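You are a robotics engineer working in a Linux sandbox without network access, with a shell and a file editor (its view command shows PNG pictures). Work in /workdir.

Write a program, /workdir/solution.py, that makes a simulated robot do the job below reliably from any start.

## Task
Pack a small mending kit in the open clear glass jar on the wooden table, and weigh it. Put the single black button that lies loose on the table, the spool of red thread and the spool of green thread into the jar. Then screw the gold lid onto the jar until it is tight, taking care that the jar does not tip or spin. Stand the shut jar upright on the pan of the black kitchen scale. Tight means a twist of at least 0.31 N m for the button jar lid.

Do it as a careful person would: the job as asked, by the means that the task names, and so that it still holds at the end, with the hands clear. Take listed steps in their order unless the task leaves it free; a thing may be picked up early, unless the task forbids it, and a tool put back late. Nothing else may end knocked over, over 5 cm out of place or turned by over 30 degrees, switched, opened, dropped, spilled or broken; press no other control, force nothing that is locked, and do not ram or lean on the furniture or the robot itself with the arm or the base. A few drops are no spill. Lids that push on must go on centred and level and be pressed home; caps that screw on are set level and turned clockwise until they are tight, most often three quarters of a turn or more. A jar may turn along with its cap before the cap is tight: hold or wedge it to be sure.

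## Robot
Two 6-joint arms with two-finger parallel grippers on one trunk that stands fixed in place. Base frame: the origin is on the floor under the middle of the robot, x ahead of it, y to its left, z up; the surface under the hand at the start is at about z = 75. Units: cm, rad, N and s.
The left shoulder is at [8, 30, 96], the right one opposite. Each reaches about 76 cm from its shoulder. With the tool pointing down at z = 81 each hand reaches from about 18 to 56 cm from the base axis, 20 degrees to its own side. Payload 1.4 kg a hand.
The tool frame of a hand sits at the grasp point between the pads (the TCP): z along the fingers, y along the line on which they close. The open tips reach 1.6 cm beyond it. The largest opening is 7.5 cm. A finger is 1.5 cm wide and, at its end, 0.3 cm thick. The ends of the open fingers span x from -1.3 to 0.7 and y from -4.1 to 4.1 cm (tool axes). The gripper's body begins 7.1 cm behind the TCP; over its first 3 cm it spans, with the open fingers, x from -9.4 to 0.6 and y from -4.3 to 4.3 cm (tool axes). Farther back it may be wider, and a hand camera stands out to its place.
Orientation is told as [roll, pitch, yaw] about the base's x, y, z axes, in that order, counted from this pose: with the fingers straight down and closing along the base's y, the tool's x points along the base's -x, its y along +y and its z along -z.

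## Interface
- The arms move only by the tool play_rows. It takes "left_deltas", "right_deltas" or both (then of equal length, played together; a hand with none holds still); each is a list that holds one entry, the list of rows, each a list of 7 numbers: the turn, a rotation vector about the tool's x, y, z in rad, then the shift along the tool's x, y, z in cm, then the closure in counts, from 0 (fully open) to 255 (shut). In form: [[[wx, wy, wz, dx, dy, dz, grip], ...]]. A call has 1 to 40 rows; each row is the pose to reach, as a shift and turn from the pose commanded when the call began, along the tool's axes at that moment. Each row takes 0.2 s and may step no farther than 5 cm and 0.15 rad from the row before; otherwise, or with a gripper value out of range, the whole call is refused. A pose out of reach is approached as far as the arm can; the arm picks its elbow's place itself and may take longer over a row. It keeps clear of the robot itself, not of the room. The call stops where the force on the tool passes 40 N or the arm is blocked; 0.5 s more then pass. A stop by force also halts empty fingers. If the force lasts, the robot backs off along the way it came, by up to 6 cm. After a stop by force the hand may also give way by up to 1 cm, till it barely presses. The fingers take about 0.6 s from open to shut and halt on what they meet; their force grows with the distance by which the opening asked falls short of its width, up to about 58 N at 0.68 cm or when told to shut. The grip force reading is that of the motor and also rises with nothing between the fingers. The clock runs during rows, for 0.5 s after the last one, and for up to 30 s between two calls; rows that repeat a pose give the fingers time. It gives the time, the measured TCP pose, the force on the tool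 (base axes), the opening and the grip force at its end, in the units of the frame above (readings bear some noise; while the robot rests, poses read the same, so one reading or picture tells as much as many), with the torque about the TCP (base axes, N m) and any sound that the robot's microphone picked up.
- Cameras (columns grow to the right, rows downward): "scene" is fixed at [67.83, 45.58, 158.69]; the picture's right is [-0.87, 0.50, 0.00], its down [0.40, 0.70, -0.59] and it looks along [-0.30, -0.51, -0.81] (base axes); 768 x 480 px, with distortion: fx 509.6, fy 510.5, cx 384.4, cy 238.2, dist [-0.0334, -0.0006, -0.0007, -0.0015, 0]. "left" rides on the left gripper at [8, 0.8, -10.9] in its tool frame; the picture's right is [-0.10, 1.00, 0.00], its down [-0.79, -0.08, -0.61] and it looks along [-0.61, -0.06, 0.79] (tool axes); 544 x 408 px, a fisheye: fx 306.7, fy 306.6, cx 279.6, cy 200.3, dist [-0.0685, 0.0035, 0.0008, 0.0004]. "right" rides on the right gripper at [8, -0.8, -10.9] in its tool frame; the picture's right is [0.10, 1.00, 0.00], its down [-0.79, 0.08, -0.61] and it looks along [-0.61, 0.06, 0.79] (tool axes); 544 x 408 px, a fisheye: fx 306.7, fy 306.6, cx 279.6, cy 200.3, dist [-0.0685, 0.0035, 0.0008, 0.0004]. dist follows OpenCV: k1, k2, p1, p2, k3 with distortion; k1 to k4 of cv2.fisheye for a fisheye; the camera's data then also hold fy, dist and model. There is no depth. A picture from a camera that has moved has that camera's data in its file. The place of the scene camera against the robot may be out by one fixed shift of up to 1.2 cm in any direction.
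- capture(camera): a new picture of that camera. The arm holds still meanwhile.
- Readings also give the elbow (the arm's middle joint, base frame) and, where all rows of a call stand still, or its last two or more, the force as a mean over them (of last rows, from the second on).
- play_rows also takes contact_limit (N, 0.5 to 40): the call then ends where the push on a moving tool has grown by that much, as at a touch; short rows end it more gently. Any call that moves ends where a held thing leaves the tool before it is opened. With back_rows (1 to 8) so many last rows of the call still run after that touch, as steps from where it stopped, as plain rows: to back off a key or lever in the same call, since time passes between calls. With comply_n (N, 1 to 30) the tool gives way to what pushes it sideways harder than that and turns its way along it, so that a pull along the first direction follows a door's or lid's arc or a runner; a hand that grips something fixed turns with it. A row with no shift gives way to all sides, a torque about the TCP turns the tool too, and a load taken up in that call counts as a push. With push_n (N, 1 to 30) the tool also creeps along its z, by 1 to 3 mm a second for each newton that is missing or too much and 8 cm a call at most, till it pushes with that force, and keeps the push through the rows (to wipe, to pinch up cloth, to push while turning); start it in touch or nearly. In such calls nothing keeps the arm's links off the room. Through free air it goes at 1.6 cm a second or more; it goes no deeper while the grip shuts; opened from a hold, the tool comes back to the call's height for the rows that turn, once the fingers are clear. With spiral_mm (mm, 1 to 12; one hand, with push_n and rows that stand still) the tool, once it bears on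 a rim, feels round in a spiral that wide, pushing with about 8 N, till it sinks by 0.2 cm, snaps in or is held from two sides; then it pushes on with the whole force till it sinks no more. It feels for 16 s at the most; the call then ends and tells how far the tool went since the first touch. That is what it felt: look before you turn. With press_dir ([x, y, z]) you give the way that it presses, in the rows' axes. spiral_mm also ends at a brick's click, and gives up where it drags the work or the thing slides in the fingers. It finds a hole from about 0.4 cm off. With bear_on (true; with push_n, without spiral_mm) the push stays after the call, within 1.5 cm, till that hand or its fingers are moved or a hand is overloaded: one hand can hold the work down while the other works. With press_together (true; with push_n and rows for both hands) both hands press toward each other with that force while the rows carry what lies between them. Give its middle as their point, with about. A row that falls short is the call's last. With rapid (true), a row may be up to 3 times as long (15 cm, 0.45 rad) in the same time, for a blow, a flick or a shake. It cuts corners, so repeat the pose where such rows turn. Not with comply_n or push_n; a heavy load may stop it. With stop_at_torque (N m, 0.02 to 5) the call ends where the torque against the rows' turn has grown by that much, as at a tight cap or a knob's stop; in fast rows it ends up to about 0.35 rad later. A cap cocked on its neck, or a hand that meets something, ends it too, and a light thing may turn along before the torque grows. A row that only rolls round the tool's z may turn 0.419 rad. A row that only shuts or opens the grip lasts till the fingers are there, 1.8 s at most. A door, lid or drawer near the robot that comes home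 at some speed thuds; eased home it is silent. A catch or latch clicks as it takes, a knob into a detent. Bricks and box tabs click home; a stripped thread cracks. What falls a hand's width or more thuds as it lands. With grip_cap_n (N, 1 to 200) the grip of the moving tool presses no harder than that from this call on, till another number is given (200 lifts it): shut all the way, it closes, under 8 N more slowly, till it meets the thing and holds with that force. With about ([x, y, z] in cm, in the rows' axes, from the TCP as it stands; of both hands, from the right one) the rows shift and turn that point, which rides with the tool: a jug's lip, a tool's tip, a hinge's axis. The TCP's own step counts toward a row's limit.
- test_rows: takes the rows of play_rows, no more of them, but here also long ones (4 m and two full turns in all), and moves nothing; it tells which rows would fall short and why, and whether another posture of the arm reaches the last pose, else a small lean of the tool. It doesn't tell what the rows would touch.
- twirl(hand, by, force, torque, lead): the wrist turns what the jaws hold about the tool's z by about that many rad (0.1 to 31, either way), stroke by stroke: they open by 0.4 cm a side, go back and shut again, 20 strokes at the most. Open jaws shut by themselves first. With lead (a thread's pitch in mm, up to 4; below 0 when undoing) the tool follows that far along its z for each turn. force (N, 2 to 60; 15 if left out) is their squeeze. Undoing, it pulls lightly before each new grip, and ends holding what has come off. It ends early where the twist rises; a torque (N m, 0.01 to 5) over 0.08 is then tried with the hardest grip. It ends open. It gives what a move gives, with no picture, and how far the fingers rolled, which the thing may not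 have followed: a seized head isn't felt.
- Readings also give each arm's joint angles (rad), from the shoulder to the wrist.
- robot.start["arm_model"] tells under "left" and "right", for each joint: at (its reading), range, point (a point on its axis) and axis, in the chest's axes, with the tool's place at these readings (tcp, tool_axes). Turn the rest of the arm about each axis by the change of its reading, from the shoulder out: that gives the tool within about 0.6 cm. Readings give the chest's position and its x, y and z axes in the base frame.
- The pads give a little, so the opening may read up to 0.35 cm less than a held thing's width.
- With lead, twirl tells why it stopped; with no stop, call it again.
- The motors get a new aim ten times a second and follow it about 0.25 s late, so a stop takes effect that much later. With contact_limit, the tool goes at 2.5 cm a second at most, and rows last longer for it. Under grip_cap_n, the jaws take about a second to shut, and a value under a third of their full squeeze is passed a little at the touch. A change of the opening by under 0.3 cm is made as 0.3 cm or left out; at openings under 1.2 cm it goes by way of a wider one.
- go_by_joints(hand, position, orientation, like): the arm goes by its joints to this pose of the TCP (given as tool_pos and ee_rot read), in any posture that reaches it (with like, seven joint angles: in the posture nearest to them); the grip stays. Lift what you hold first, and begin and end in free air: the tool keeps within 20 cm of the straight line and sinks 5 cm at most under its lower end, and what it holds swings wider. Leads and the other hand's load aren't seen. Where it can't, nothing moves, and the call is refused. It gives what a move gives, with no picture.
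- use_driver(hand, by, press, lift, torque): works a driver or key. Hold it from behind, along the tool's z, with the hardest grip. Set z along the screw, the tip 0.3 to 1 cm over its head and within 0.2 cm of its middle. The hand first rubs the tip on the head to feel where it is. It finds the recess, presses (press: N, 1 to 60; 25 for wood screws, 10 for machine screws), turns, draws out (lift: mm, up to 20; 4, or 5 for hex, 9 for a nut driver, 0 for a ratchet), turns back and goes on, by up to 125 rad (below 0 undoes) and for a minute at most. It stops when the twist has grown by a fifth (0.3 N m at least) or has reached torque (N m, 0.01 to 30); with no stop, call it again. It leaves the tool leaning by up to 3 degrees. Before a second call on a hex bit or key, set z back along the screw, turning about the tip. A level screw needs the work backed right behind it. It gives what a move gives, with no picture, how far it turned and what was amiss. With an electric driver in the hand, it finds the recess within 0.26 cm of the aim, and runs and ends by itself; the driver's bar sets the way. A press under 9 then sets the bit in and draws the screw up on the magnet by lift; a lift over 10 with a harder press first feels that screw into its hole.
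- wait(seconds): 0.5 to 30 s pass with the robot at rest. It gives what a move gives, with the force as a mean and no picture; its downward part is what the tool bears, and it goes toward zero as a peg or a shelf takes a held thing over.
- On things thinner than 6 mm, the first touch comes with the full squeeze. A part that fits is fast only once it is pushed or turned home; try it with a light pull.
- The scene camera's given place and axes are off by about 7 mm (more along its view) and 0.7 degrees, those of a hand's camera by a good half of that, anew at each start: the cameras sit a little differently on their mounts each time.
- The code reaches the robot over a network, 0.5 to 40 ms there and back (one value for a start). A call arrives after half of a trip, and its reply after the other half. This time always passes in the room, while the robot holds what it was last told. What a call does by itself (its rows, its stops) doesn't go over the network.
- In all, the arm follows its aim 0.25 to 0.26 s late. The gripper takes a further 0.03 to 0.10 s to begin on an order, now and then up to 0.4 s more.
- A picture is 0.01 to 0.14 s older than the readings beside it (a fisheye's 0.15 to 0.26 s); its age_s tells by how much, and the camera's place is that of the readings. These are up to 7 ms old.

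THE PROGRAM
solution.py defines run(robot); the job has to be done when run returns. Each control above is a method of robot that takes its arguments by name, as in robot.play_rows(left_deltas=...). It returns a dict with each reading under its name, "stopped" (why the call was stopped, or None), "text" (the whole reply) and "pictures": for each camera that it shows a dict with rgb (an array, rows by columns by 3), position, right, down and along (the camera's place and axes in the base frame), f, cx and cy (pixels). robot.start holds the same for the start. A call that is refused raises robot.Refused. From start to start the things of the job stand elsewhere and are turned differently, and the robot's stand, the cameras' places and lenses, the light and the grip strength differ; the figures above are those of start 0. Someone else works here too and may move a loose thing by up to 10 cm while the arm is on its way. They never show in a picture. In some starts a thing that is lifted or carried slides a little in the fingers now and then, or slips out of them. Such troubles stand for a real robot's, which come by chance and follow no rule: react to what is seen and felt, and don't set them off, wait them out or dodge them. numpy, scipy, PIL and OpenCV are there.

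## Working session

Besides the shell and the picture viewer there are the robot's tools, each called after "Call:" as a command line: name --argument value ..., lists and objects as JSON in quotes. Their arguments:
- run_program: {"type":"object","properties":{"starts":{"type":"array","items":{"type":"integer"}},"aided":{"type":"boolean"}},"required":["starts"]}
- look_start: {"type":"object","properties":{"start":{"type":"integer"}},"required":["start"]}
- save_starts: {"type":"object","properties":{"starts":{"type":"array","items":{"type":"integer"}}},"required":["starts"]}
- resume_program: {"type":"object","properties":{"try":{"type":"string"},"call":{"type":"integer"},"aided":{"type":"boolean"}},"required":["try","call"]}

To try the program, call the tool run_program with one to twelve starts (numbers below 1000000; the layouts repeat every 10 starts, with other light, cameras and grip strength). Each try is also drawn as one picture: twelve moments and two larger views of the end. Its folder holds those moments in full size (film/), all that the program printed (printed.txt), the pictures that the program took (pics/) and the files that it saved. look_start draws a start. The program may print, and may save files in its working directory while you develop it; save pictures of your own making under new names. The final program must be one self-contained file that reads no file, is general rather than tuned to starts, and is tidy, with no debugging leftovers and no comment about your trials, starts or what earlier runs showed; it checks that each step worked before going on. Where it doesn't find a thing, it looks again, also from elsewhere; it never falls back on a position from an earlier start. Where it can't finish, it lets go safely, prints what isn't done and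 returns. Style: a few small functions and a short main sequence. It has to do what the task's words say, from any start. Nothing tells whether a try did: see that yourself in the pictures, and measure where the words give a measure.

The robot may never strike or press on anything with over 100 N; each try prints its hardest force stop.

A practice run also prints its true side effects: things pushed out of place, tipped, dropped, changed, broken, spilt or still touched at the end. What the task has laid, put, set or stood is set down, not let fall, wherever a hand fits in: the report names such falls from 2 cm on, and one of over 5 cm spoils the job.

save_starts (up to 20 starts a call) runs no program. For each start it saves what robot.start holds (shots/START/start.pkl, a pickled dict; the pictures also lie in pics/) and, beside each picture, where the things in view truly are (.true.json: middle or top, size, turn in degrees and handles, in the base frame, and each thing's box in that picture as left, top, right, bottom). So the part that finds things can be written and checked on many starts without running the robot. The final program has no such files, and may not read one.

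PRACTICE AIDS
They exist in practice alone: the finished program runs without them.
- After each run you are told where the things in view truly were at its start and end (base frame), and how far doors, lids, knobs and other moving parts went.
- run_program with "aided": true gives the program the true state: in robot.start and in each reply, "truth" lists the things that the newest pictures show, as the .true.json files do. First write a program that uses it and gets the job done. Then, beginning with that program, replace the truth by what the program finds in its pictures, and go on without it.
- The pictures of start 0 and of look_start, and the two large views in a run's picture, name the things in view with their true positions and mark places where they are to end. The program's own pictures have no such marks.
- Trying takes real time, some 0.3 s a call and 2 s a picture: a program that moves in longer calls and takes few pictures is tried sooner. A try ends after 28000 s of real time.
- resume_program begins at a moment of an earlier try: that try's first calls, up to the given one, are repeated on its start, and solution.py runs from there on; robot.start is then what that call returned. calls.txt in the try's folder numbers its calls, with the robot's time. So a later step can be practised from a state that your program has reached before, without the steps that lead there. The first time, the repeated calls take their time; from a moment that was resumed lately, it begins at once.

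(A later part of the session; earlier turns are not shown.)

View /workdir/v/jars.png

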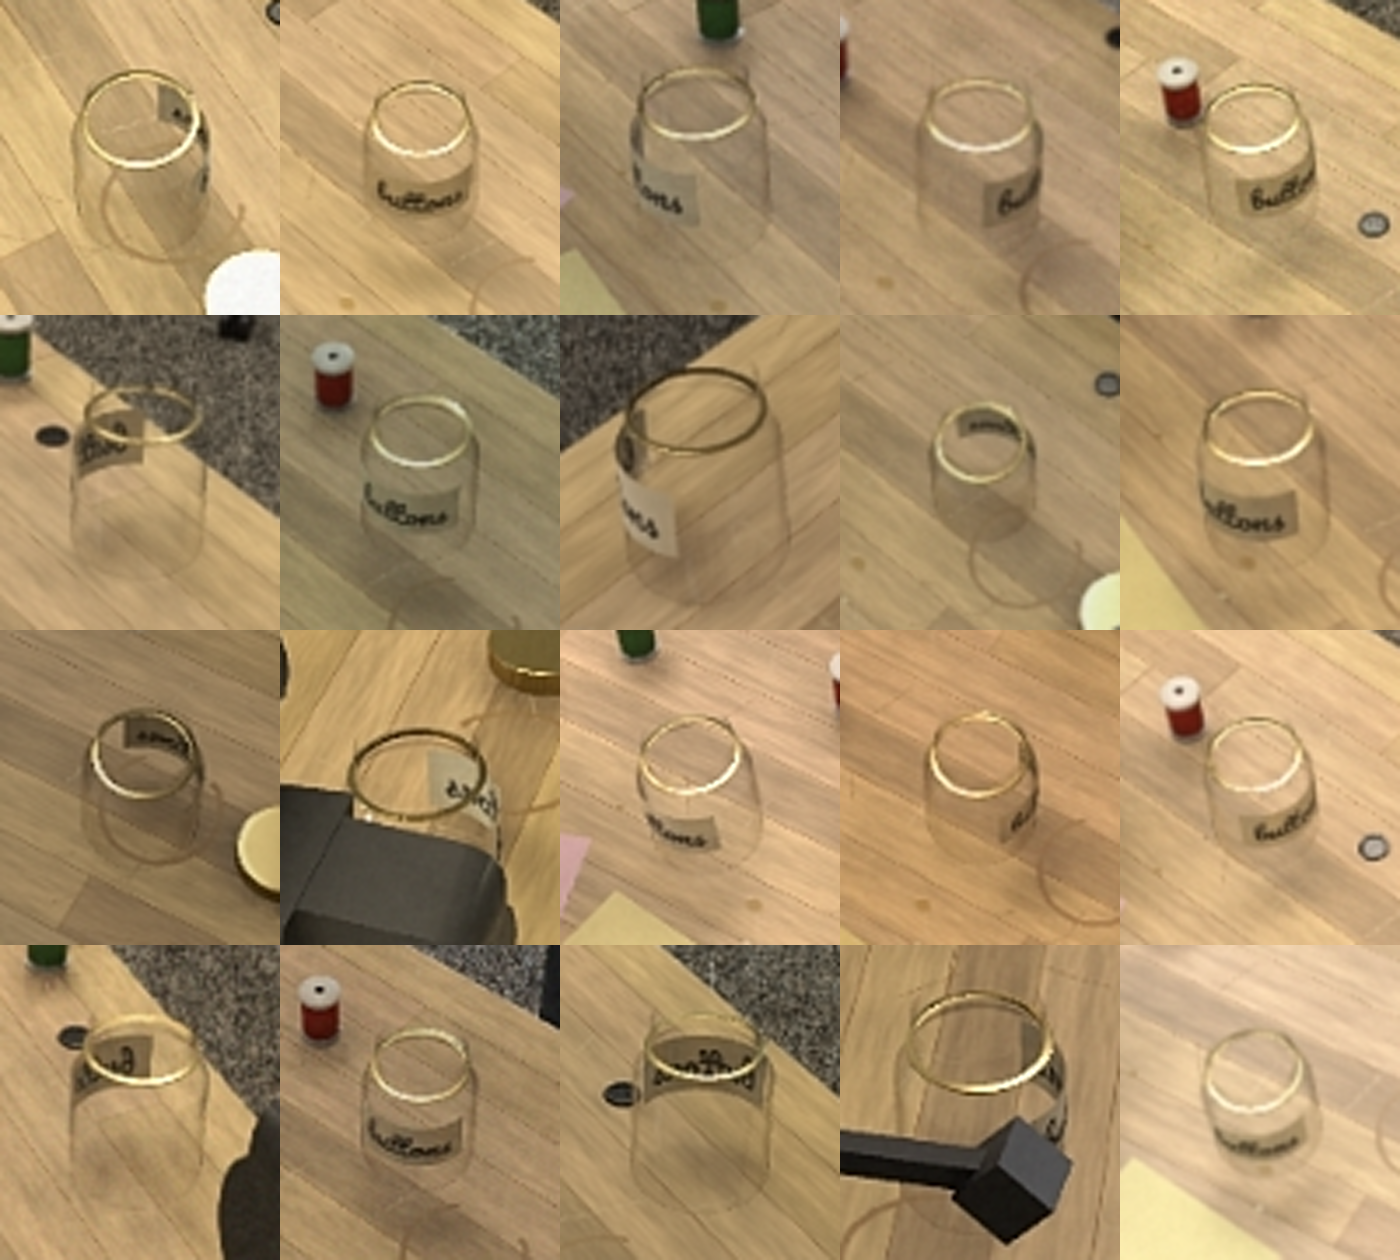

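View /workdir/v/h.png

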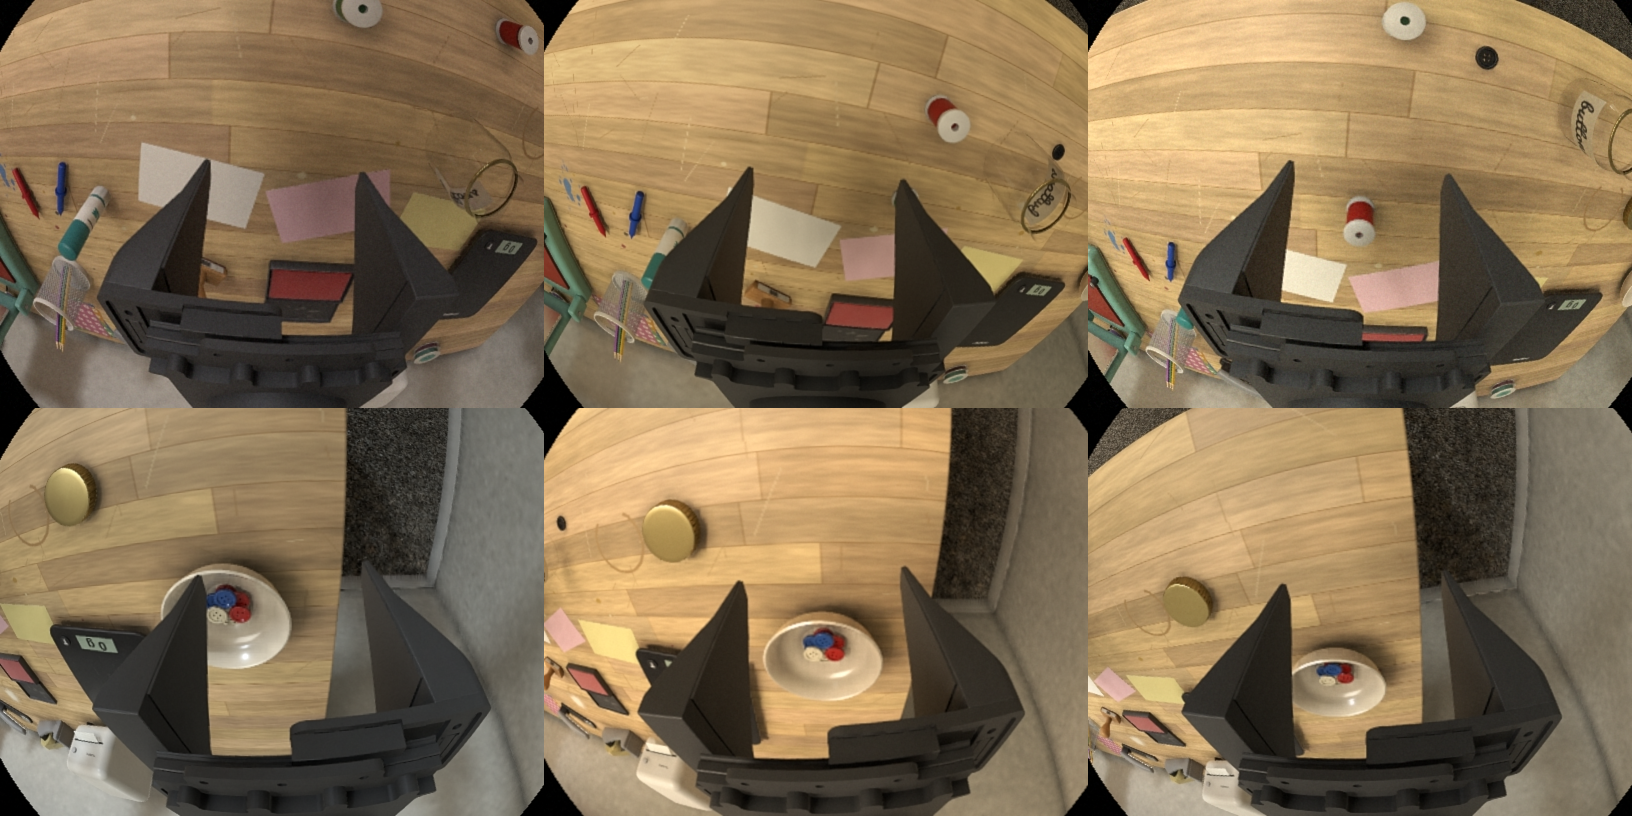

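View /workdir/v/g.png

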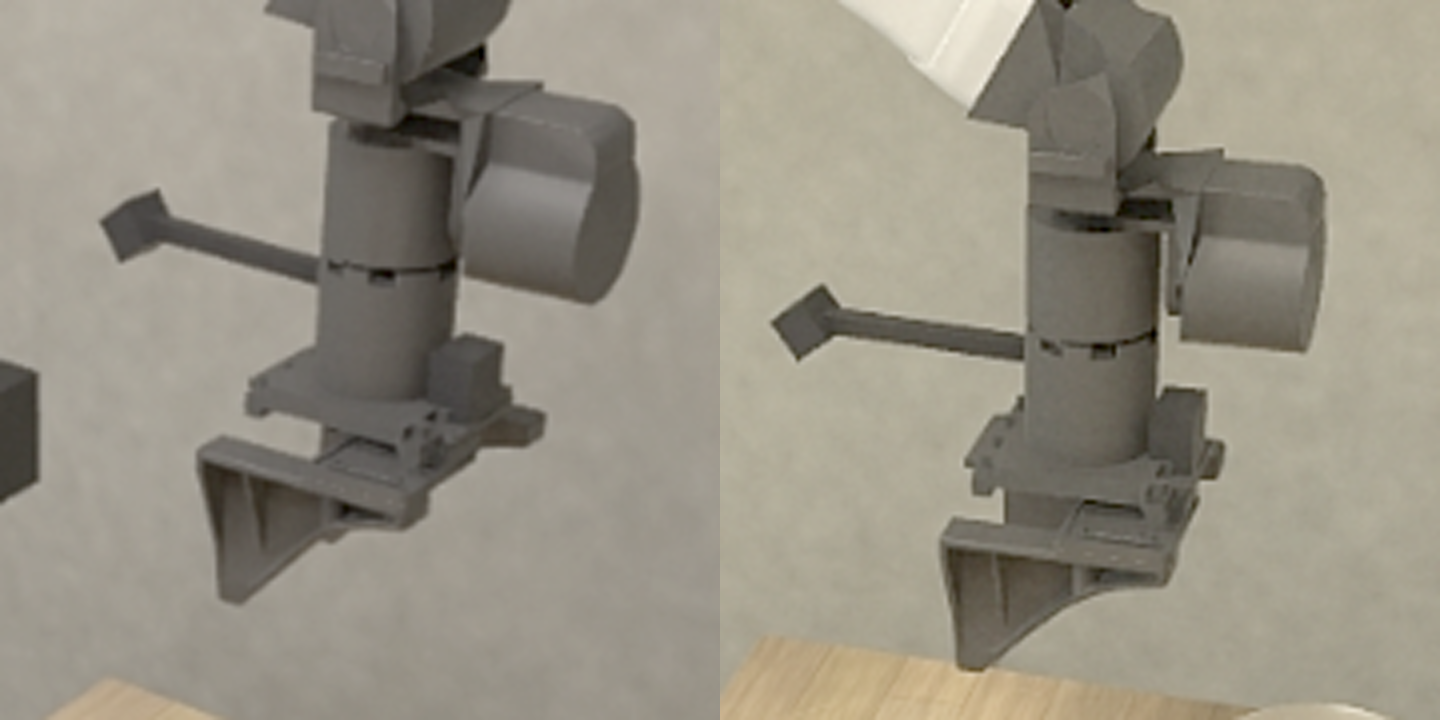

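```bash
cd /workdir; python3 - <<'E'
import json
S={}
for i in range(20):
    for c in ('scene','left','right'):
        for th in json.load(open(f'shots/{i}/pics/000_{c}.true.json'))['things']:
            S.setdefault(th['name'],set()).add(tuple(th['size'])+tuple(th.get('foot_top_z',())))
for k,v in S.items(): print(k,v)
import pickle
for i in range(0,20,3):
    s=pickle.load(open(f'shots/{i}/start.pkl','rb'))
    print([(c,p['f'],p['cx'],p['cy'],p['rgb'].shape[:2],list(map(float,p['dist']))) for c,p in s['pictures'].items() if c!='left'])
E
cat > dev.py <<'E'
import numpy as np, pickle, time
from scipy.spatial.transform import Rotation as Rot
DOWN = np.diag([-1.0, 1.0, -1.0])
LOG = []
def rot(rpy): return Rot.from_euler('xyz', rpy).as_matrix() @ DOWN
def pose(r, h): return np.array(r[h + '_tool_pos']), rot(r[h + '_ee_rot'])
class Rig:
    def __init__(s, robot):
        s.robot = robot; s.r = robot.start
        s.cmd = {h: pose(s.r, h) for h in ('left', 'right')}
        s.grip = {'left': 0, 'right': 0}
    def call(s, name, tag='', **k):
        t = time.time()
        s.r = getattr(s.robot, name)(**k)
        LOG.append(dict(name=name, tag=tag, args=k, cmd=dict(s.cmd), wall=time.time() - t, r={a: b for a, b in s.r.items() if a != 'pictures'}))
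        return s.r
    def shot(s, cam, tag=''):
        r = s.call('capture', tag, camera=cam)
        LOG[-1]['pic'] = dict(r['pictures'][cam])
        return LOG[-1]['pic']
    def rows(s, h, p, R, step=4.0, turn=0.14, hold=0, n=None):
        p0, R0 = s.cmd[h]
        d = R0.T @ (np.array(p, float) - p0); w = Rot.from_matrix(R0.T @ R).as_rotvec()
        n = n or max(1, int(np.ceil(max(np.linalg.norm(d) / step, np.linalg.norm(w) / turn))))
        return [[*map(float, w * min(1, i / n)), *map(float, d * min(1, i / n)), s.grip[h]] for i in range(1, n + 1 + hold)]
    def go(s, h, p, R=None, step=4.0, turn=0.14, hold=0, grip=None, tag='', **k):
        R = s.cmd[h][1] if R is None else R
        if grip is not None: s.grip[h] = grip
        rows = s.rows(h, p, R, step, turn, hold)
        s.cmd[h] = (np.array(p, float), R)
        r = s.call('play_rows', tag, **{h + '_deltas': [rows]}, **k)
        s.show(h, tag)
        return r
    def show(s, h, tag=''):
        r = s.r; p, R = pose(r, h)
        print(f"{tag} {h} t={r['t']} pos={p} err={np.round(p - s.cmd[h][0], 2)} rerr={np.round(np.degrees(Rot.from_matrix(R @ s.cmd[h][1].T).as_rotvec()), 1)} F={r[h + '_force']} T={r[h + '_torque']} w={r[h + '_gripper_width']} ff={r[h + '_finger_force']} stop={r['stopped']}")
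    def save(s): pickle.dump(LOG, open('log.pkl', 'wb'))
E
cat dev.py > solution.py; cat >> solution.py <<'E'
def run(robot):
    g = Rig(robot)
    print([m for m in dir(robot) if not m.startswith('_')])
    r = g.go('right', [39.8, -30, 100])
    print(r['text']); print(type(r['pictures']), list(r['pictures'].keys()), [k for k in r])
    r = g.go('left', [39.8, 30, 100])
    g.shot('scene'); print(g.r['text'])
    for h, sg in (('right', -1), ('left', 1)):
        for p, e in [([36, 20, 100], [0, 0, 0]), ([36, 10, 100], [0, 0, -.5]), ([44, 10, 95], [0, 0, -.5]), ([36, 14, 92], [0, 0, -.5]), ([36, 14, 92], [0, 0, 0.5]), ([36, 14, 92], [0, 0, -1.3]), ([28, 14, 92], [0, 0, -.5]), ([36, 22, 86], [0, 0, 0]), ([36, 22, 92], [0, .5, 0]), ([40, 22, 92], [0, -.6, 0]), ([36, 34, 98], [0, 0, 0])]:
            g.go(h, [p[0], sg * p[1], p[2]], rot([e[0], e[1], sg * e[2]]), hold=2)
            g.shot(h)
        for c in (255, 128, 0):
            g.go(h, g.cmd[h][0], grip=c, hold=3); g.shot(h)
    g.shot('scene')
    print([(l['name'], round(l['wall'], 1)) for l in LOG[:12]])
    g.save()
E
```

```text
button {(2.2, 2.1, 0.4, 75.0, 75.4), (2.2, 2.1, 0.4, 75.7, 76.1), (2.2, 2.1, 0.4, 76.4, 76.8), (2.2, 2.1, 0.4, 76.1, 76.4)}
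button jar {(7.2, 7.2, 9.8, 75.0, 84.8)}
thread spool {(2.8, 2.8, 4.3, 75.0, 79.3)}
kitchen scale pan {(14.6, 14.0)}
button dish {(12.0, 11.7, 4.1, 75.0, 79.1)}
blank card {(12.7, 7.6, 0.0, 75.0, 75.0)}
button jar lid {(6.1, 6.1, 1.5, 75.0, 76.5)}
glue stick {(2.5, 2.4, 9.7, 75.0, 84.7)}
[('scene', 509.6, 384.4, 238.2, (480, 768), [-0.0334, -0.0006, -0.0007, -0.0015, 0.0]), ('right', 306.7, 279.6, 200.3, (408, 544), [-0.0685, 0.0035, 0.0008, 0.0004])]
[('scene', 478.2, 384.4, 238.2, (480, 768), [-0.0334, -0.0006, -0.0007, -0.0015, 0.0]), ('right', 306.7, 279.6, 200.3, (408, 544), [-0.0685, 0.0035, 0.0008, 0.0004])]
[('scene', 455.4, 384.4, 238.2, (480, 768), [-0.0334, -0.0006, -0.0007, -0.0015, 0.0]), ('right', 306.7, 279.6, 200.3, (408, 544), [-0.0685, 0.0035, 0.0008, 0.0004])]
[('scene', 481.7, 384.4, 238.2, (480, 768), [-0.0334, -0.0006, -0.0007, -0.0015, 0.0]), ('right', 306.7, 279.6, 200.3, (408, 544), [-0.0685, 0.0035, 0.0008, 0.0004])]
[('scene', 439.6, 384.4, 238.2, (480, 768), [-0.0334, -0.0006, -0.0007, -0.0015, 0.0]), ('right', 306.7, 279.6, 200.3, (408, 544), [-0.0685, 0.0035, 0.0008, 0.0004])]
[('scene', 543.3, 384.4, 238.2, (480, 768), [-0.0334, -0.0006, -0.0007, -0.0015, 0.0]), ('right', 306.7, 279.6, 200.3, (408, 544), [-0.0685, 0.0035, 0.0008, 0.0004])]
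[('scene', 624.2, 384.4, 238.2, (480, 768), [-0.0334, -0.0006, -0.0007, -0.0015, 0.0]), ('right', 306.7, 279.6, 200.3, (408, 544), [-0.0685, 0.0035, 0.0008, 0.0004])]
```

Call:
run_program --starts '[0]' --aided true

```text
start 0: the program ran to its end; ended at 55 s after 60 calls; force stops 0; side effects: none; picture: runs/002_start0/film.png
truly, at the start (base frame, cm): button middle [29.3, -6.5, 75.2], turned 44.0 degrees; button jar middle [43.1, 1.0, 79.9], turned -104.0 degrees; thread spool middle [47.7, -27.2, 77.1], turned 169.0 degrees; thread spool middle [38.0, -19.4, 77.1], turned -147.0 degrees; kitchen scale pan top [69.8, 4.8, 76.8], turned -96.0 degrees; button middle [53.7, 24.0, 76.6], turned 116.0 degrees; button middle [54.3, 25.1, 76.2], turned 5.0 degrees; button middle [53.7, 24.0, 75.9], turned 180.0 degrees; button dish middle [55.0, 24.0, 77.1], turned -180.0 degrees; button middle [54.3, 22.9, 76.2], turned -69.0 degrees; button middle [55.7, 25.1, 76.6], turned 79.0 degrees; button middle [55.7, 22.9, 76.6], turned 42.0 degrees; button middle [56.3, 24.0, 76.2], turned -32.0 degrees; blank card middle [55.0, -38.0, 75.0], turned -102.0 degrees; blank card middle [56.2, -23.5, 75.0], turned -71.0 degrees; button jar lid middle [41.0, 10.0, 75.7], turned -180.0 degrees
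truly, at the end (base frame, cm): button middle [29.3, -6.5, 75.2], turned 44.0 degrees; button jar middle [43.1, 1.0, 79.9], turned -104.0 degrees; thread spool middle [47.7, -27.2, 77.1], turned 169.0 degrees; thread spool middle [38.0, -19.4, 77.1], turned -147.0 degrees; kitchen scale pan top [69.8, 4.8, 76.8], turned -96.0 degrees; button middle [53.7, 24.0, 76.6], turned 116.0 degrees; button middle [54.3, 25.1, 76.2], turned 5.0 degrees; button dish middle [55.0, 24.0, 77.1], turned -180.0 degrees; button middle [55.7, 25.1, 76.6], turned 79.0 degrees; button middle [54.3, 22.9, 76.2], turned -69.0 degrees; blank card middle [55.0, -38.0, 75.0], turned -102.0 degrees; button middle [55.7, 22.9, 76.6], turned 42.0 degrees; button jar lid middle [41.0, 10.0, 75.7], turned -180.0 degrees; button middle [56.3, 24.0, 76.2], turned -32.0 degrees; glue stick middle [57.0, -50.0, 79.8], turned -180.0 degrees; blank card middle [56.2, -23.5, 75.0], turned -71.0 degrees
truly, parts that move: kitchen scale tare button slides from 0 (shut) to 2 (open) mm: -0 at the start, -0 to -0 on the way, -0 at the end
, -0.9] T=[-0.01, 0.0, 0.0] w=3.7 ff=0.0 stop=None
 right t=28.7 pos=[ 31.75 -34.23  98.8 ] err=[-4.25 -0.23  0.8 ] rerr=[ 0.2 -4.8  0. ] F=[-1.5, 0.6, -1.0] T=[-0.01, -0.03, 0.0] w=7.5 ff=0.0 stop=None
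 left t=30.2 pos=[35.98 19.9  99.71] err=[-0.02 -0.1  -0.29] rerr=[ 0.   0.6 -0.5] F=[4.7, -1.0, 1.6] T=[-0.03, 0.0, -0.04] w=7.5 ff=0.1 stop=None
 left t=32.0 pos=[35.96 10.28 99.93] err=[-0.04  0.28 -0.07] rerr=[-0.5 -0.4  0.3] F=[-4.4, 2.9, -2.1] T=[-0.05, -0.01, 0.08] w=7.5 ff=0.1 stop=None
 left t=33.1 pos=[41.13 10.07 96.77] err=[-2.87  0.07  1.77] rerr=[-0.5 -0.5  0.3] F=[0.9, -0.9, 1.1] T=[0.04, 0.01, 0.04] w=7.5 ff=0.0 stop=None
 left t=34.6 pos=[33.42 14.27 93.28] err=[-2.58  0.27  1.28] rerr=[-0.   0.3  0.1] F=[4.1, -1.6, 1.3] T=[0.02, 0.03, -0.09] w=7.5 ff=0.0 stop=None
 left t=37.2 pos=[33.37 14.1  93.32] err=[-2.63  0.1   1.32] rerr=[ 0.   0.2 -0.6] F=[3.8, -1.4, 0.8] T=[0.06, 0.02, -0.04] w=7.5 ff=0.2 stop=None
 left t=40.7 pos=[33.51 14.12 93.22] err=[-2.49  0.12  1.22] rerr=[-0.1 -0.   0.6] F=[2.9, -2.9, 0.4] T=[0.0, 0.02, 0.06] w=7.5 ff=0.0 stop=None
 left t=42.8 pos=[25.45 14.06 93.29] err=[-2.55  0.06  1.29] rerr=[-0.2  0.1 -0.2] F=[2.5, -1.7, 0.9] T=[-0.01, 0.03, -0.05] w=7.5 ff=0.1 stop=None
 left t=44.6 pos=[33.08 22.25 87.58] err=[-2.92  0.25  1.58] rerr=[ 0.1 -0.  -0.4] F=[-2.5, 0.9, 1.0] T=[0.03, 0.05, -0.04] w=7.5 ff=0.0 stop=None
 left t=45.9 pos=[33.26 22.08 92.49] err=[-2.74  0.08  0.49] rerr=[ 0.2 -5.7  0. ] F=[-5.1, 1.2, -0.5] T=[0.06, -0.06, -0.03] w=7.5 ff=0.0 stop=None
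 left t=48.4 pos=[37.42 22.11 92.72] err=[-2.58  0.11  0.72] rerr=[-0.8 -4.7 -0. ] F=[2.7, 0.2, 1.2] T=[-0.04, 0.06, -0.01] w=7.5 ff=0.1 stop=None
 left t=50.4 pos=[32.73 34.2  98.2 ] err=[-3.27  0.2   0.2 ] rerr=[-0.1 -5.3  0.1] F=[-3.4, -1.4, -1.8] T=[0.07, -0.02, 0.04] w=7.5 ff=0.0 stop=None
 left t=52.1 pos=[32.72 34.19 98.18] err=[-3.28  0.19  0.18] rerr=[-0.1 -5.2  0.1] F=[-1.8, 0.0, -0.5] T=[-0.01, 0.02, 0.02] w=0.0 ff=44.5 stop=None
 left t=53.9 pos=[32.72 34.18 98.18] err=[-3.28  0.18  0.18] rerr=[-0.1 -5.2 -0. ] F=[-1.8, -0.8, -0.3] T=[0.04, -0.01, 0.0] w=3.7 ff=0.1 stop=None
 left t=55.4 pos=[32.72 34.18 98.18] err=[-3.28  0.18  0.18] rerr=[-0.1 -5.2 -0. ] F=[-2.3, 0.1, -1.5] T=[0.0, -0.01, -0.01] w=7.5 ff=0.1 stop=None
[('play_rows', 1.3), ('play_rows', 1.2), ('capture', 1.1), ('play_rows', 1.8), ('capture', 0.9), ('play_rows', 1.7), ('capture', 0.9), ('play_rows', 1.2), ('capture', 0.9), ('play_rows', 1.6), ('capture', 1.2), ('play_rows', 2.7)]
```

```bash
cd /workdir; ls runs/002_start0 runs/002_start0/pics | head -30; head -70 runs/002_start0/printed.txt | cut -c1-330 | grep -v '^left_\|^right_\|^chest'; python3 - <<'E'
import pickle
L=pickle.load(open('runs/002_start0/log.pkl','rb'))
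for l in L:
    t=l['r']['text']
    x=[s for s in t.split('\n') if not s.startswith(('left_','right_','chest','t:'))]
    if x: print(l['name'],l['r']['t'],[s[:300] for s in x])
E
```

```text
runs/002_start0:
calls.txt
film
film.png
log.pkl
pics
printed.txt
solution.py

runs/002_start0/pics:
000_left.json
000_left.png
000_right.json
000_right.png
000_scene.json
000_scene.png
003_scene.json
003_scene.png
005_right.json
005_right.png
007_right.json
007_right.png
009_right.json
009_right.png
012_right.json
012_right.png
014_right.json
014_right.png
017_right.json
017_right.png
['Refused', 'start']
 right t=1.1 pos=[ 39.6  -30.12  99.56] err=[-0.2  -0.12 -0.44] rerr=[0.  0.5 0.1] F=[-5.1, -0.5, -3.6] T=[-0.02, -0.05, 0.04] w=7.5 ff=0.0 stop=None
t: 1.1
right joints allow a turn about the tool's z of: [2.094, -2.094]
<class 'dict'> [] ['stopped', 'text', 't', 'left_tool_pos', 'left_ee_rot', 'left_force', 'left_torque', 'left_gripper_width', 'left_finger_force', 'left_joint angles', 'left_elbow', 'right_tool_pos', 'right_ee_rot', 'right_force', 'right_torque', 'right_gripper_width', 'right_finger_force', 'right_joint angles', 'right_elbow', "
 left t=2.3 pos=[39.69 29.96 99.56] err=[-0.11 -0.04 -0.44] rerr=[ 0.   0.4 -0.1] F=[0.6, -0.3, -0.3] T=[0.03, -0.07, 0.07] w=7.5 ff=0.0 stop=None
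taken
 right t=3.8 pos=[ 35.89 -19.87  99.6 ] err=[-0.11  0.13 -0.4 ] rerr=[-0.2  0.5  0.1] F=[4.2, 1.4, 1.6] T=[0.0, 0.04, 0.07] w=7.5 ff=0.0 stop=None
 right t=5.5 pos=[36.17 -9.78 99.9 ] err=[ 0.17  0.22 -0.1 ] rerr=[ 1.1 -1.5 -0.2] F=[-4.5, -2.7, -3.1] T=[0.09, -0.14, -0.05] w=7.5 ff=0.0 stop=None
 right t=6.5 pos=[40.92 -9.45 97.29] err=[-3.08  0.55  2.29] rerr=[ 1.5 -2.5  0.1] F=[-8.3, -4.9, -3.8] T=[0.12, -0.24, -0.03] w=7.5 ff=0.2 stop=None
 right t=8.0 pos=[ 32.38 -14.1   93.76] err=[-3.62 -0.1   1.76] rerr=[-0.2  0.4  0.2] F=[4.9, 1.8, 1.6] T=[-0.01, 0.04, 0.04] w=7.5 ff=0.1 stop=None
 right t=10.5 pos=[ 32.24 -13.97  93.86] err=[-3.76  0.03  1.86] rerr=[0.2 0.  0.6] F=[2.3, 2.8, 0.3] T=[-0.01, 0.02, 0.01] w=7.5 ff=0.1 stop=None
 right t=14.0 pos=[ 32.48 -14.05  93.77] err=[-3.52 -0.05  1.77] rerr=[-0.1  0.1 -0.5] F=[2.9, 1.4, 0.1] T=[-0.02, 0.02, -0.04] w=7.5 ff=0.1 stop=None
 right t=16.2 pos=[ 24.52 -14.01  93.82] err=[-3.48 -0.01  1.82] rerr=[0.  0.2 0.1] F=[3.0, 1.9, 0.6] T=[-0.05, 0.01, 0.03] w=7.5 ff=0.0 stop=None
 right t=17.9 pos=[ 32.32 -22.18  88.1 ] err=[-3.68 -0.18  2.1 ] rerr=[ 0.  -0.1  0.5] F=[-3.1, -0.3, 0.3] T=[-0.03, 0.04, 0.07] w=7.5 ff=0.1 stop=None
 right t=19.2 pos=[ 32.59 -22.04  92.77] err=[-3.41 -0.04  0.77] rerr=[ 0.  -6.4  0.3] F=[-5.1, -0.9, -0.7] T=[0.0, -0.15, 0.0] w=7.5 ff=0.1 stop=None
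 right t=21.8 pos=[ 36.3  -22.13  93.31] err=[-3.7  -0.13  1.31] rerr=[ 0.5 -4.4 -0.4] F=[3.8, 0.7, 0.7] T=[-0.01, 0.06, 0.0] w=7.5 ff=0.1 stop=None
 right t=23.7 pos=[ 31.75 -34.26  98.83] err=[-4.25 -0.26  0.83] rerr=[ 0.  -5.1  0. ] F=[-3.5, 1.1, -1.5] T=[-0.02, -0.01, 0.0] w=7.5 ff=0.1 stop=None
 right t=25.4 pos=[ 31.75 -34.23  98.8 ] err=[-4.25 -0.23  0.8 ] rerr=[ 0.  -4.8  0. ] F=[-1.8, 0.5, -0.8] T=[0.01, 0.03, 0.0] w=0.0 ff=44.2 stop=None
 right t=27.2 pos=[ 31.75 -34.24  98.8 ] err=[-4.25 -0.24  0.8 ] rerr=[ 0.2 -4.8  0. ] F=[-1.4, 0.4, -0.9] T=[-0.01, 0.0, 0.0] w=3.7 ff=0.0 stop=None
 right t=28.7 pos=[ 31.75 -34.23  98.8 ] err=[-4.25 -0.23  0.8 ] rerr=[ 0.2 -4.8  0. ] F=[-1.5, 0.6, -1.0] T=[-0.01, -0.03, 0.0] w=7.5 ff=0.0 stop=None
 left t=30.2 pos=[35.98 19.9  99.71] err=[-0.02 -0.1  -0.29] rerr=[ 0.   0.6 -0.5] F=[4.7, -1.0, 1.6] T=[-0.03, 0.0, -0.04] w=7.5 ff=0.1 stop=None
 left t=32.0 pos=[35.96 10.28 99.93] err=[-0.04  0.28 -0.07] rerr=[-0.5 -0.4  0.3] F=[-4.4, 2.9, -2.1] T=[-0.05, -0.01, 0.08] w=7.5 ff=0.1 stop=None
 left t=33.1 pos=[41.13 10.07 96.77] err=[-2.87  0.07  1.77] rerr=[-0.5 -0.5  0.3] F=[0.9, -0.9, 1.1] T=[0.04, 0.01, 0.04] w=7.5 ff=0.0 stop=None
 left t=34.6 pos=[33.42 14.27 93.28] err=[-2.58  0.27  1.28] rerr=[-0.   0.3  0.1] F=[4.1, -1.6, 1.3] T=[0.02, 0.03, -0.09] w=7.5 ff=0.0 stop=None
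 left t=37.2 pos=[33.37 14.1  93.32] err=[-2.63  0.1   1.32] rerr=[ 0.   0.2 -0.6] F=[3.8, -1.4, 0.8] T=[0.06, 0.02, -0.04] w=7.5 ff=0.2 stop=None
 left t=40.7 pos=[33.51 14.12 93.22] err=[-2.49  0.12  1.22] rerr=[-0.1 -0.   0.6] F=[2.9, -2.9, 0.4] T=[0.0, 0.02, 0.06] w=7.5 ff=0.0 stop=None
 left t=42.8 pos=[25.45 14.06 93.29] err=[-2.55  0.06  1.29] rerr=[-0.2  0.1 -0.2] F=[2.5, -1.7, 0.9] T=[-0.01, 0.03, -0.05] w=7.5 ff=0.1 stop=None
 left t=44.6 pos=[33.08 22.25 87.58] err=[-2.92  0.25  1.58] rerr=[ 0.1 -0.  -0.4] F=[-2.5, 0.9, 1.0] T=[0.03, 0.05, -0.04] w=7.5 ff=0.0 stop=None
 left t=45.9 pos=[33.26 22.08 92.49] err=[-2.74  0.08  0.49] rerr=[ 0.2 -5.7  0. ] F=[-5.1, 1.2, -0.5] T=[0.06, -0.06, -0.03] w=7.5 ff=0.0 stop=None
 left t=48.4 pos=[37.42 22.11 92.72] err=[-2.58  0.11  0.72] rerr=[-0.8 -4.7 -0. ] F=[2.7, 0.2, 1.2] T=[-0.04, 0.06, -0.01] w=7.5 ff=0.1 stop=None
 left t=50.4 pos=[32.73 34.2  98.2 ] err=[-3.27  0.2   0.2 ] rerr=[-0.1 -5.3  0.1] F=[-3.4, -1.4, -1.8] T=[0.07, -0.02, 0.04] w=7.5 ff=0.0 stop=None
 left t=52.1 pos=[32.72 34.19 98.18] err=[-3.28  0.19  0.18] rerr=[-0.1 -5.2  0.1] F=[-1.8, 0.0, -0.5] T=[-0.01, 0.02, 0.02] w=0.0 ff=44.5 stop=None
 left t=53.9 pos=[32.72 34.18 98.18] err=[-3.28  0.18  0.18] rerr=[-0.1 -5.2 -0. ] F=[-1.8, -0.8, -0.3] T=[0.04, -0.01, 0.0] w=3.7 ff=0.1 stop=None
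 left t=55.4 pos=[32.72 34.18 98.18] err=[-3.28  0.18  0.18] rerr=[-0.1 -5.2 -0. ] F=[-2.3, 0.1, -1.5] T=[0.0, -0.01, -0.01] w=7.5 ff=0.1 stop=None
[('play_rows', 1.3), ('play_rows', 1.2), ('capture', 1.1), ('play_rows', 1.8), ('capture', 0.9), ('play_rows', 1.7), ('capture', 0.9), ('play_rows', 1.2), ('capture', 0.9), ('play_rows', 1.6), ('capture', 1.2), ('play_rows', 2.7)]
play_rows 1.1 ["right joints allow a turn about the tool's z of: [2.094, -2.094]"]
play_rows 2.3 ["left joints allow a turn about the tool's z of: [2.094, -2.094]"]Traceback (most recent call last):
  File "<stdin>", line 6, in <module>
KeyError: 't'
```

```bash
cd /workdir; python3 - <<'E'
import pickle
L=pickle.load(open('runs/002_start0/log.pkl','rb'))
print(list(L[0]['r'].keys())[18:], list(L[2]['r'].keys()))
for l in L[:24]:
    t=l['r']['text']
    x=[s for s in t.split('\n') if not s.startswith(('left_','right_','chest','t:','taken'))]
    if x: print(l['name'],l['r'].get('t'),l['r'].get('right_joint angles'),[s[:400] for s in x])
E
head -8 runs/002_start0/calls.txt | cut -c1-200; ls runs/002_start0/pics | tr '\n' ' '
```

```text
['right_elbow', "right joints allow a turn about the tool's z of", 'chest position', 'chest axes', 'truth'] ['stopped', 'text', 'taken', 'truth']
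play_rows 1.1 [0.0, 0.433, 0.0, 1.234, 1.477, 1.576, 0.0] ["right joints allow a turn about the tool's z of: [2.094, -2.094]"]
play_rows 2.3 [0.0, 0.433, 0.0, 1.234, 1.477, 1.576, 0.0] ["left joints allow a turn about the tool's z of: [2.094, -2.094]"]
play_rows 3.8 [0.288, 0.346, 0.0, 1.356, 1.45, 1.571, 0.286] ["right joints allow a turn about the tool's z of: [1.745, -2.443]"]
play_rows 5.5 [0.579, 0.527, 0.0, 1.075, 1.508, 1.569, 0.084] ["right joints allow a turn about the tool's z of: [0.0, 0.0]"]
play_rows 6.5 [0.529, 0.702, 0.0, 0.897, 1.492, 1.569, 0.028] ['right hand out of reach, approached as far as the arm can: row 2 (row 2: joint 4 at its end (1 is at the shoulder); short by 1.1 cm and 0.0 rad)', "right joints allow a turn about the tool's z of: [2.094, -2.094]"]
play_rows 8.0 [0.538, 0.321, 0.0, 1.62, 1.208, 1.569, 0.035] ["right joints allow a turn about the tool's z of: [2.094, -2.094]"]
play_rows 10.5 [0.433, 0.239, 0.0, 1.721, 1.182, 1.569, 0.922] ["right joints allow a turn about the tool's z of: [1.047, -3.142]"]
play_rows 14.0 [0.63, 0.283, 0.0, 1.67, 1.192, 1.571, -0.663] ["right joints allow a turn about the tool's z of: [2.793, -1.396]"]
play_rows 16.2 [0.679, 0.075, 0.0, 1.915, 1.154, 1.569, 0.178] ["right joints allow a turn about the tool's z of: [1.92, -2.443]"]
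play_rows 17.9 [0.251, 0.241, 0.0, 1.955, 0.942, 1.571, 0.243] ["right joints allow a turn about the tool's z of: [1.745, -2.443]"]
play_rows 19.2 [0.215, 0.553, 0.0, 1.461, 1.508, 1.492, 0.194] ['right hand out of reach, approached as far as the arm can: row 4 (row 4: joint 4 at its end (1 is at the shoulder); short by 1.1 cm and 0.087 rad)', "right joints allow a turn about the tool's z of: [1.92, -2.269]"]
play_rows 21.8 [0.321, -0.239, 0.0, 2.321, 0.407, 1.766, 0.264] ["right joints allow a turn about the tool's z of: [1.745, -2.443]"]
play_rows 23.7 [-0.147, 0.044, 0.0, 1.737, 1.274, 1.559, -0.147] ["right joints allow a turn about the tool's z of: [2.269, -1.92]"]
1 1.1 s play_rows
2 2.3 s play_rows
3 2.3 s capture
4 3.8 s play_rows
5 3.8 s capture
6 5.5 s play_rows
7 5.5 s capture
8 6.5 s play_rows
000_left.json 000_left.png 000_right.json 000_right.png 000_scene.json 000_scene.png 003_scene.json 003_scene.png 005_right.json 005_right.png 007_right.json 007_right.png 009_right.json 009_right.png 012_right.json 012_right.png 014_right.json 014_right.png 017_right.json 017_right.png 019_right.json 019_right.png 021_right.json 021_right.png 024_right.json 024_right.png 026_right.json 026_right.png 028_right.json 028_right.png 031_right.json 031_right.png 033_right.json 033_right.png 035_right.json 035_right.png 037_left.json 037_left.png 040_left.json 040_left.png 042_left.json 042_left.png 044_left.json 044_left.png 047_left.json 047_left.png 049_left.json 049_left.png 052_left.json 052_left.png 054_left.json 054_left.png 056_left.json 056_left.png 059_left.json 059_left.png 061_left.json 061_left.png 063_left.json 063_left.png 066_left.json 066_left.png 068_left.json 068_left.png 069_scene.json 069_scene.png 
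```

```bash
cd /workdir; cat > mont.py <<'E'
import cv2,numpy as np,sys
def mont(ims,cols,out,scale=1.0,labels=None):
    ims=[cv2.imread(i) if isinstance(i,str) else i.copy() for i in ims]
    H=max(i.shape[0] for i in ims);W=max(i.shape[1] for i in ims)
    T=[]
    for k,i in enumerate(ims):
        t=np.zeros((H,W,3),np.uint8);t[:i.shape[0],:i.shape[1]]=i
        t=cv2.resize(t,None,fx=scale,fy=scale,interpolation=cv2.INTER_AREA if scale<1 else cv2.INTER_CUBIC)
        if labels: cv2.putText(t,str(labels[k]),(3,14),0,0.5,(0,255,255),1)
        T.append(t)
    while len(T)%cols: T.append(np.zeros_like(T[0]))
    cv2.imwrite(out,np.vstack([np.hstack(T[k:k+cols]) for k in range(0,len(T),cols)]))
if __name__=='__main__':
    f=sys.argv[4:]
    mont(f,int(sys.argv[2]),sys.argv[1],float(sys.argv[3]),[x.split('/')[-1][:-4] for x in f])
E
cd runs/002_start0/pics; python3 ../../../mont.py ../../../v/a.png 3 0.9 007_right.png 009_right.png 012_right.png 019_right.png 021_right.png 031_right.png 040_left.png 047_left.png 049_left.png
```

```text
(no output)
```

View /workdir/v/a.png

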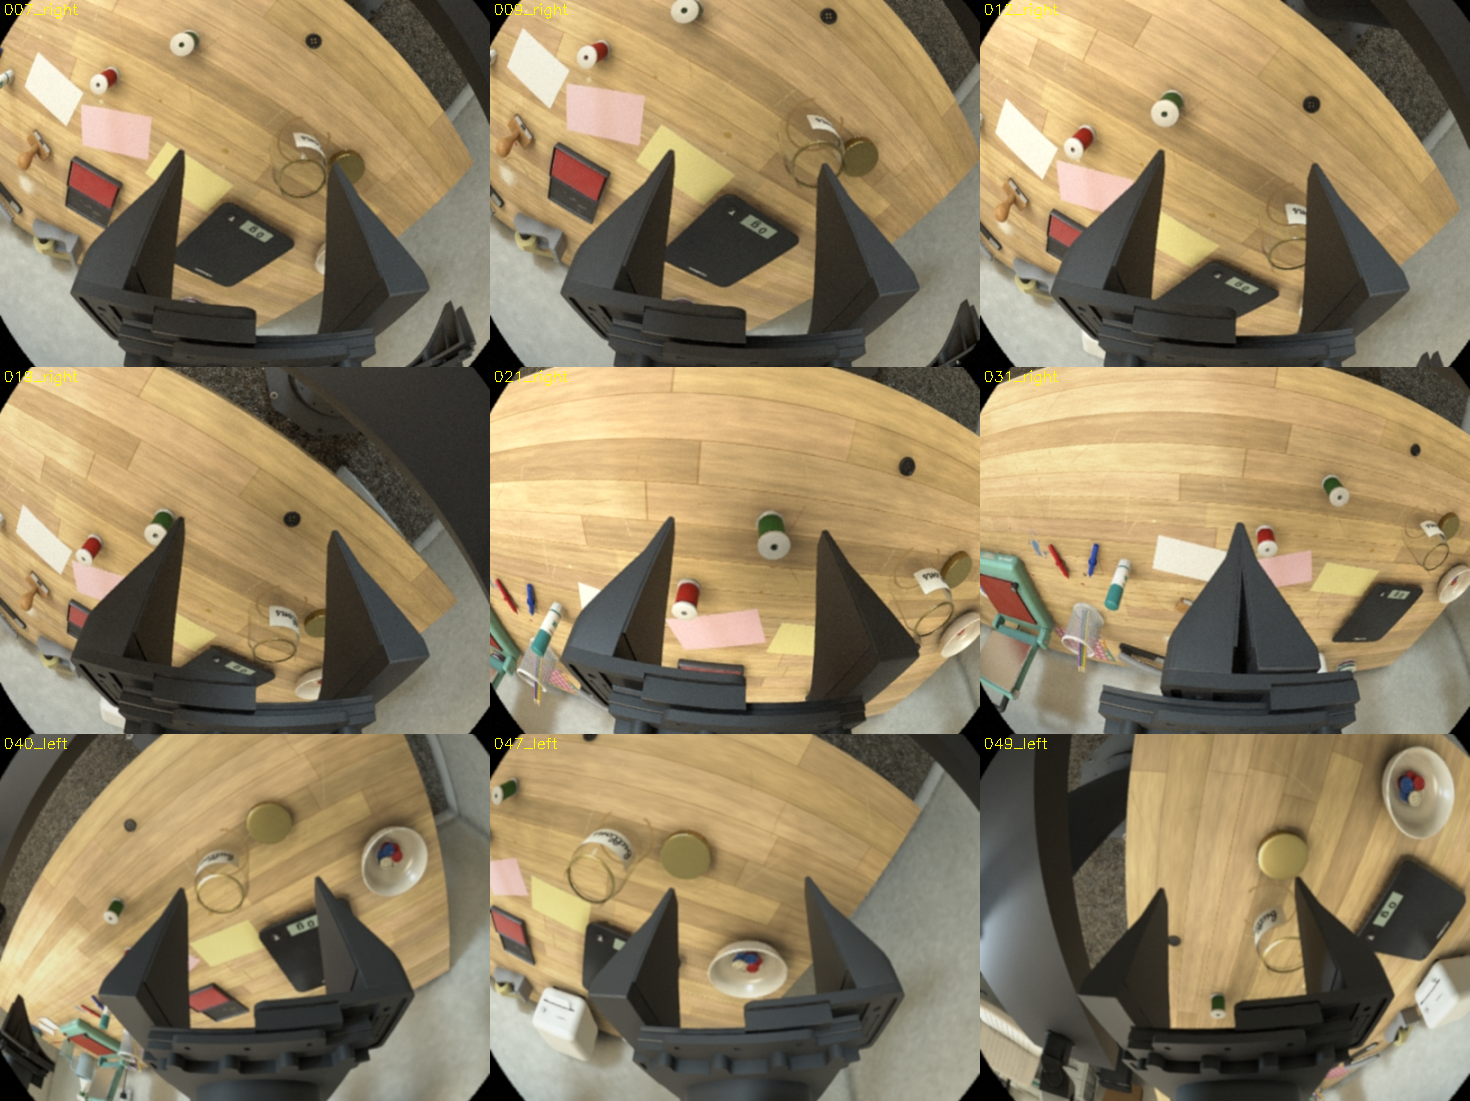

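```bash
cd /workdir; cat > vis.py <<'E'
import numpy as np, cv2, pickle, json
from scipy.spatial.transform import Rotation as Rot
class Cam:
    def __init__(s, pic):
        s.rgb = pic['rgb']; s.p = np.array(pic['position'], float)
        u, _, vt = np.linalg.svd(np.column_stack([pic['right'], pic['down'], pic['along']]))
        s.R = u @ vt
        s.f = np.array([pic['f'], pic['fy']]); s.c = np.array([pic['cx'], pic['cy']]); s.k = np.array(pic['dist'], float); s.fish = pic['model'] == 'fisheye'
    def project(s, P):
        q = (np.asarray(P, float) - s.p) @ s.R
        x, y, z = q[..., 0], q[..., 1], q[..., 2]; k = s.k
        if s.fish:
            r = np.hypot(x, y) + 1e-9; t = np.arctan2(r, z); t2 = t * t
            g = t * (1 + t2 * (k[0] + t2 * (k[1] + t2 * (k[2] + t2 * k[3])))) / r
            return np.stack([x * g, y * g], -1) * s.f + s.c
        x, y = x / z, y / z; r2 = np.minimum(x * x + y * y, 2); g = 1 + r2 * (k[0] + r2 * (k[1] + r2 * k[4]))
        return np.stack([x * g + 2 * k[2] * x * y + k[3] * (r2 + 2 * x * x), y * g + k[2] * (r2 + 2 * y * y) + 2 * k[3] * x * y], -1) * s.f + s.c
    def rays(s, uv):
        uv = np.asarray(uv, float); K = np.array([[s.f[0], 0, s.c[0]], [0, s.f[1], s.c[1]], [0, 0, 1]])
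        n = (cv2.fisheye.undistortPoints if s.fish else cv2.undistortPoints)(uv.reshape(-1, 1, 2), K, s.k).reshape(-1, 2)
        d = np.column_stack([n, np.ones(len(n))]) @ s.R.T
        return (d / np.linalg.norm(d, axis=1, keepdims=True)).reshape(uv.shape[:-1] + (3,))
    def hit(s, uv, z):
        d = s.rays(uv); return s.p + d * ((z - s.p[2]) / d[..., 2:3])
    def sample(s, P, img=None):
        uv = s.project(P).astype(np.float32)
        return cv2.remap(s.rgb if img is None else img, uv[..., 0], uv[..., 1], cv2.INTER_LINEAR)
def grid(x0, x1, y0, y1, res, z):
    X, Y = np.meshgrid(np.arange(x0, x1, res), np.arange(y0, y1, res), indexing='ij')
    return np.stack([X, Y, np.full_like(X, z)], -1)
E
python3 - <<'E'
from vis import *
from mont import mont
L=pickle.load(open('runs/002_start0/log.pkl','rb'))
P=[l['pic'] for l in L if 'pic' in l]
G=grid(10,85,-45,45,0.15,75)
def bp(im):
    g=np.log(im.astype(np.float32).mean(-1)+5); b=cv2.GaussianBlur(g,(0,0),1)-cv2.GaussianBlur(g,(0,0),8)
    return cv2.cvtColor(np.clip(128+b*1200,0,255).astype('uint8'),cv2.COLOR_GRAY2BGR)
o=[Cam(P[i]).sample(G)[...,::-1] for i in (0,2,19)]
mont(o+[bp(x) for x in o],3,'v/a.png',0.9)
E
```

```text
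(no output)
```

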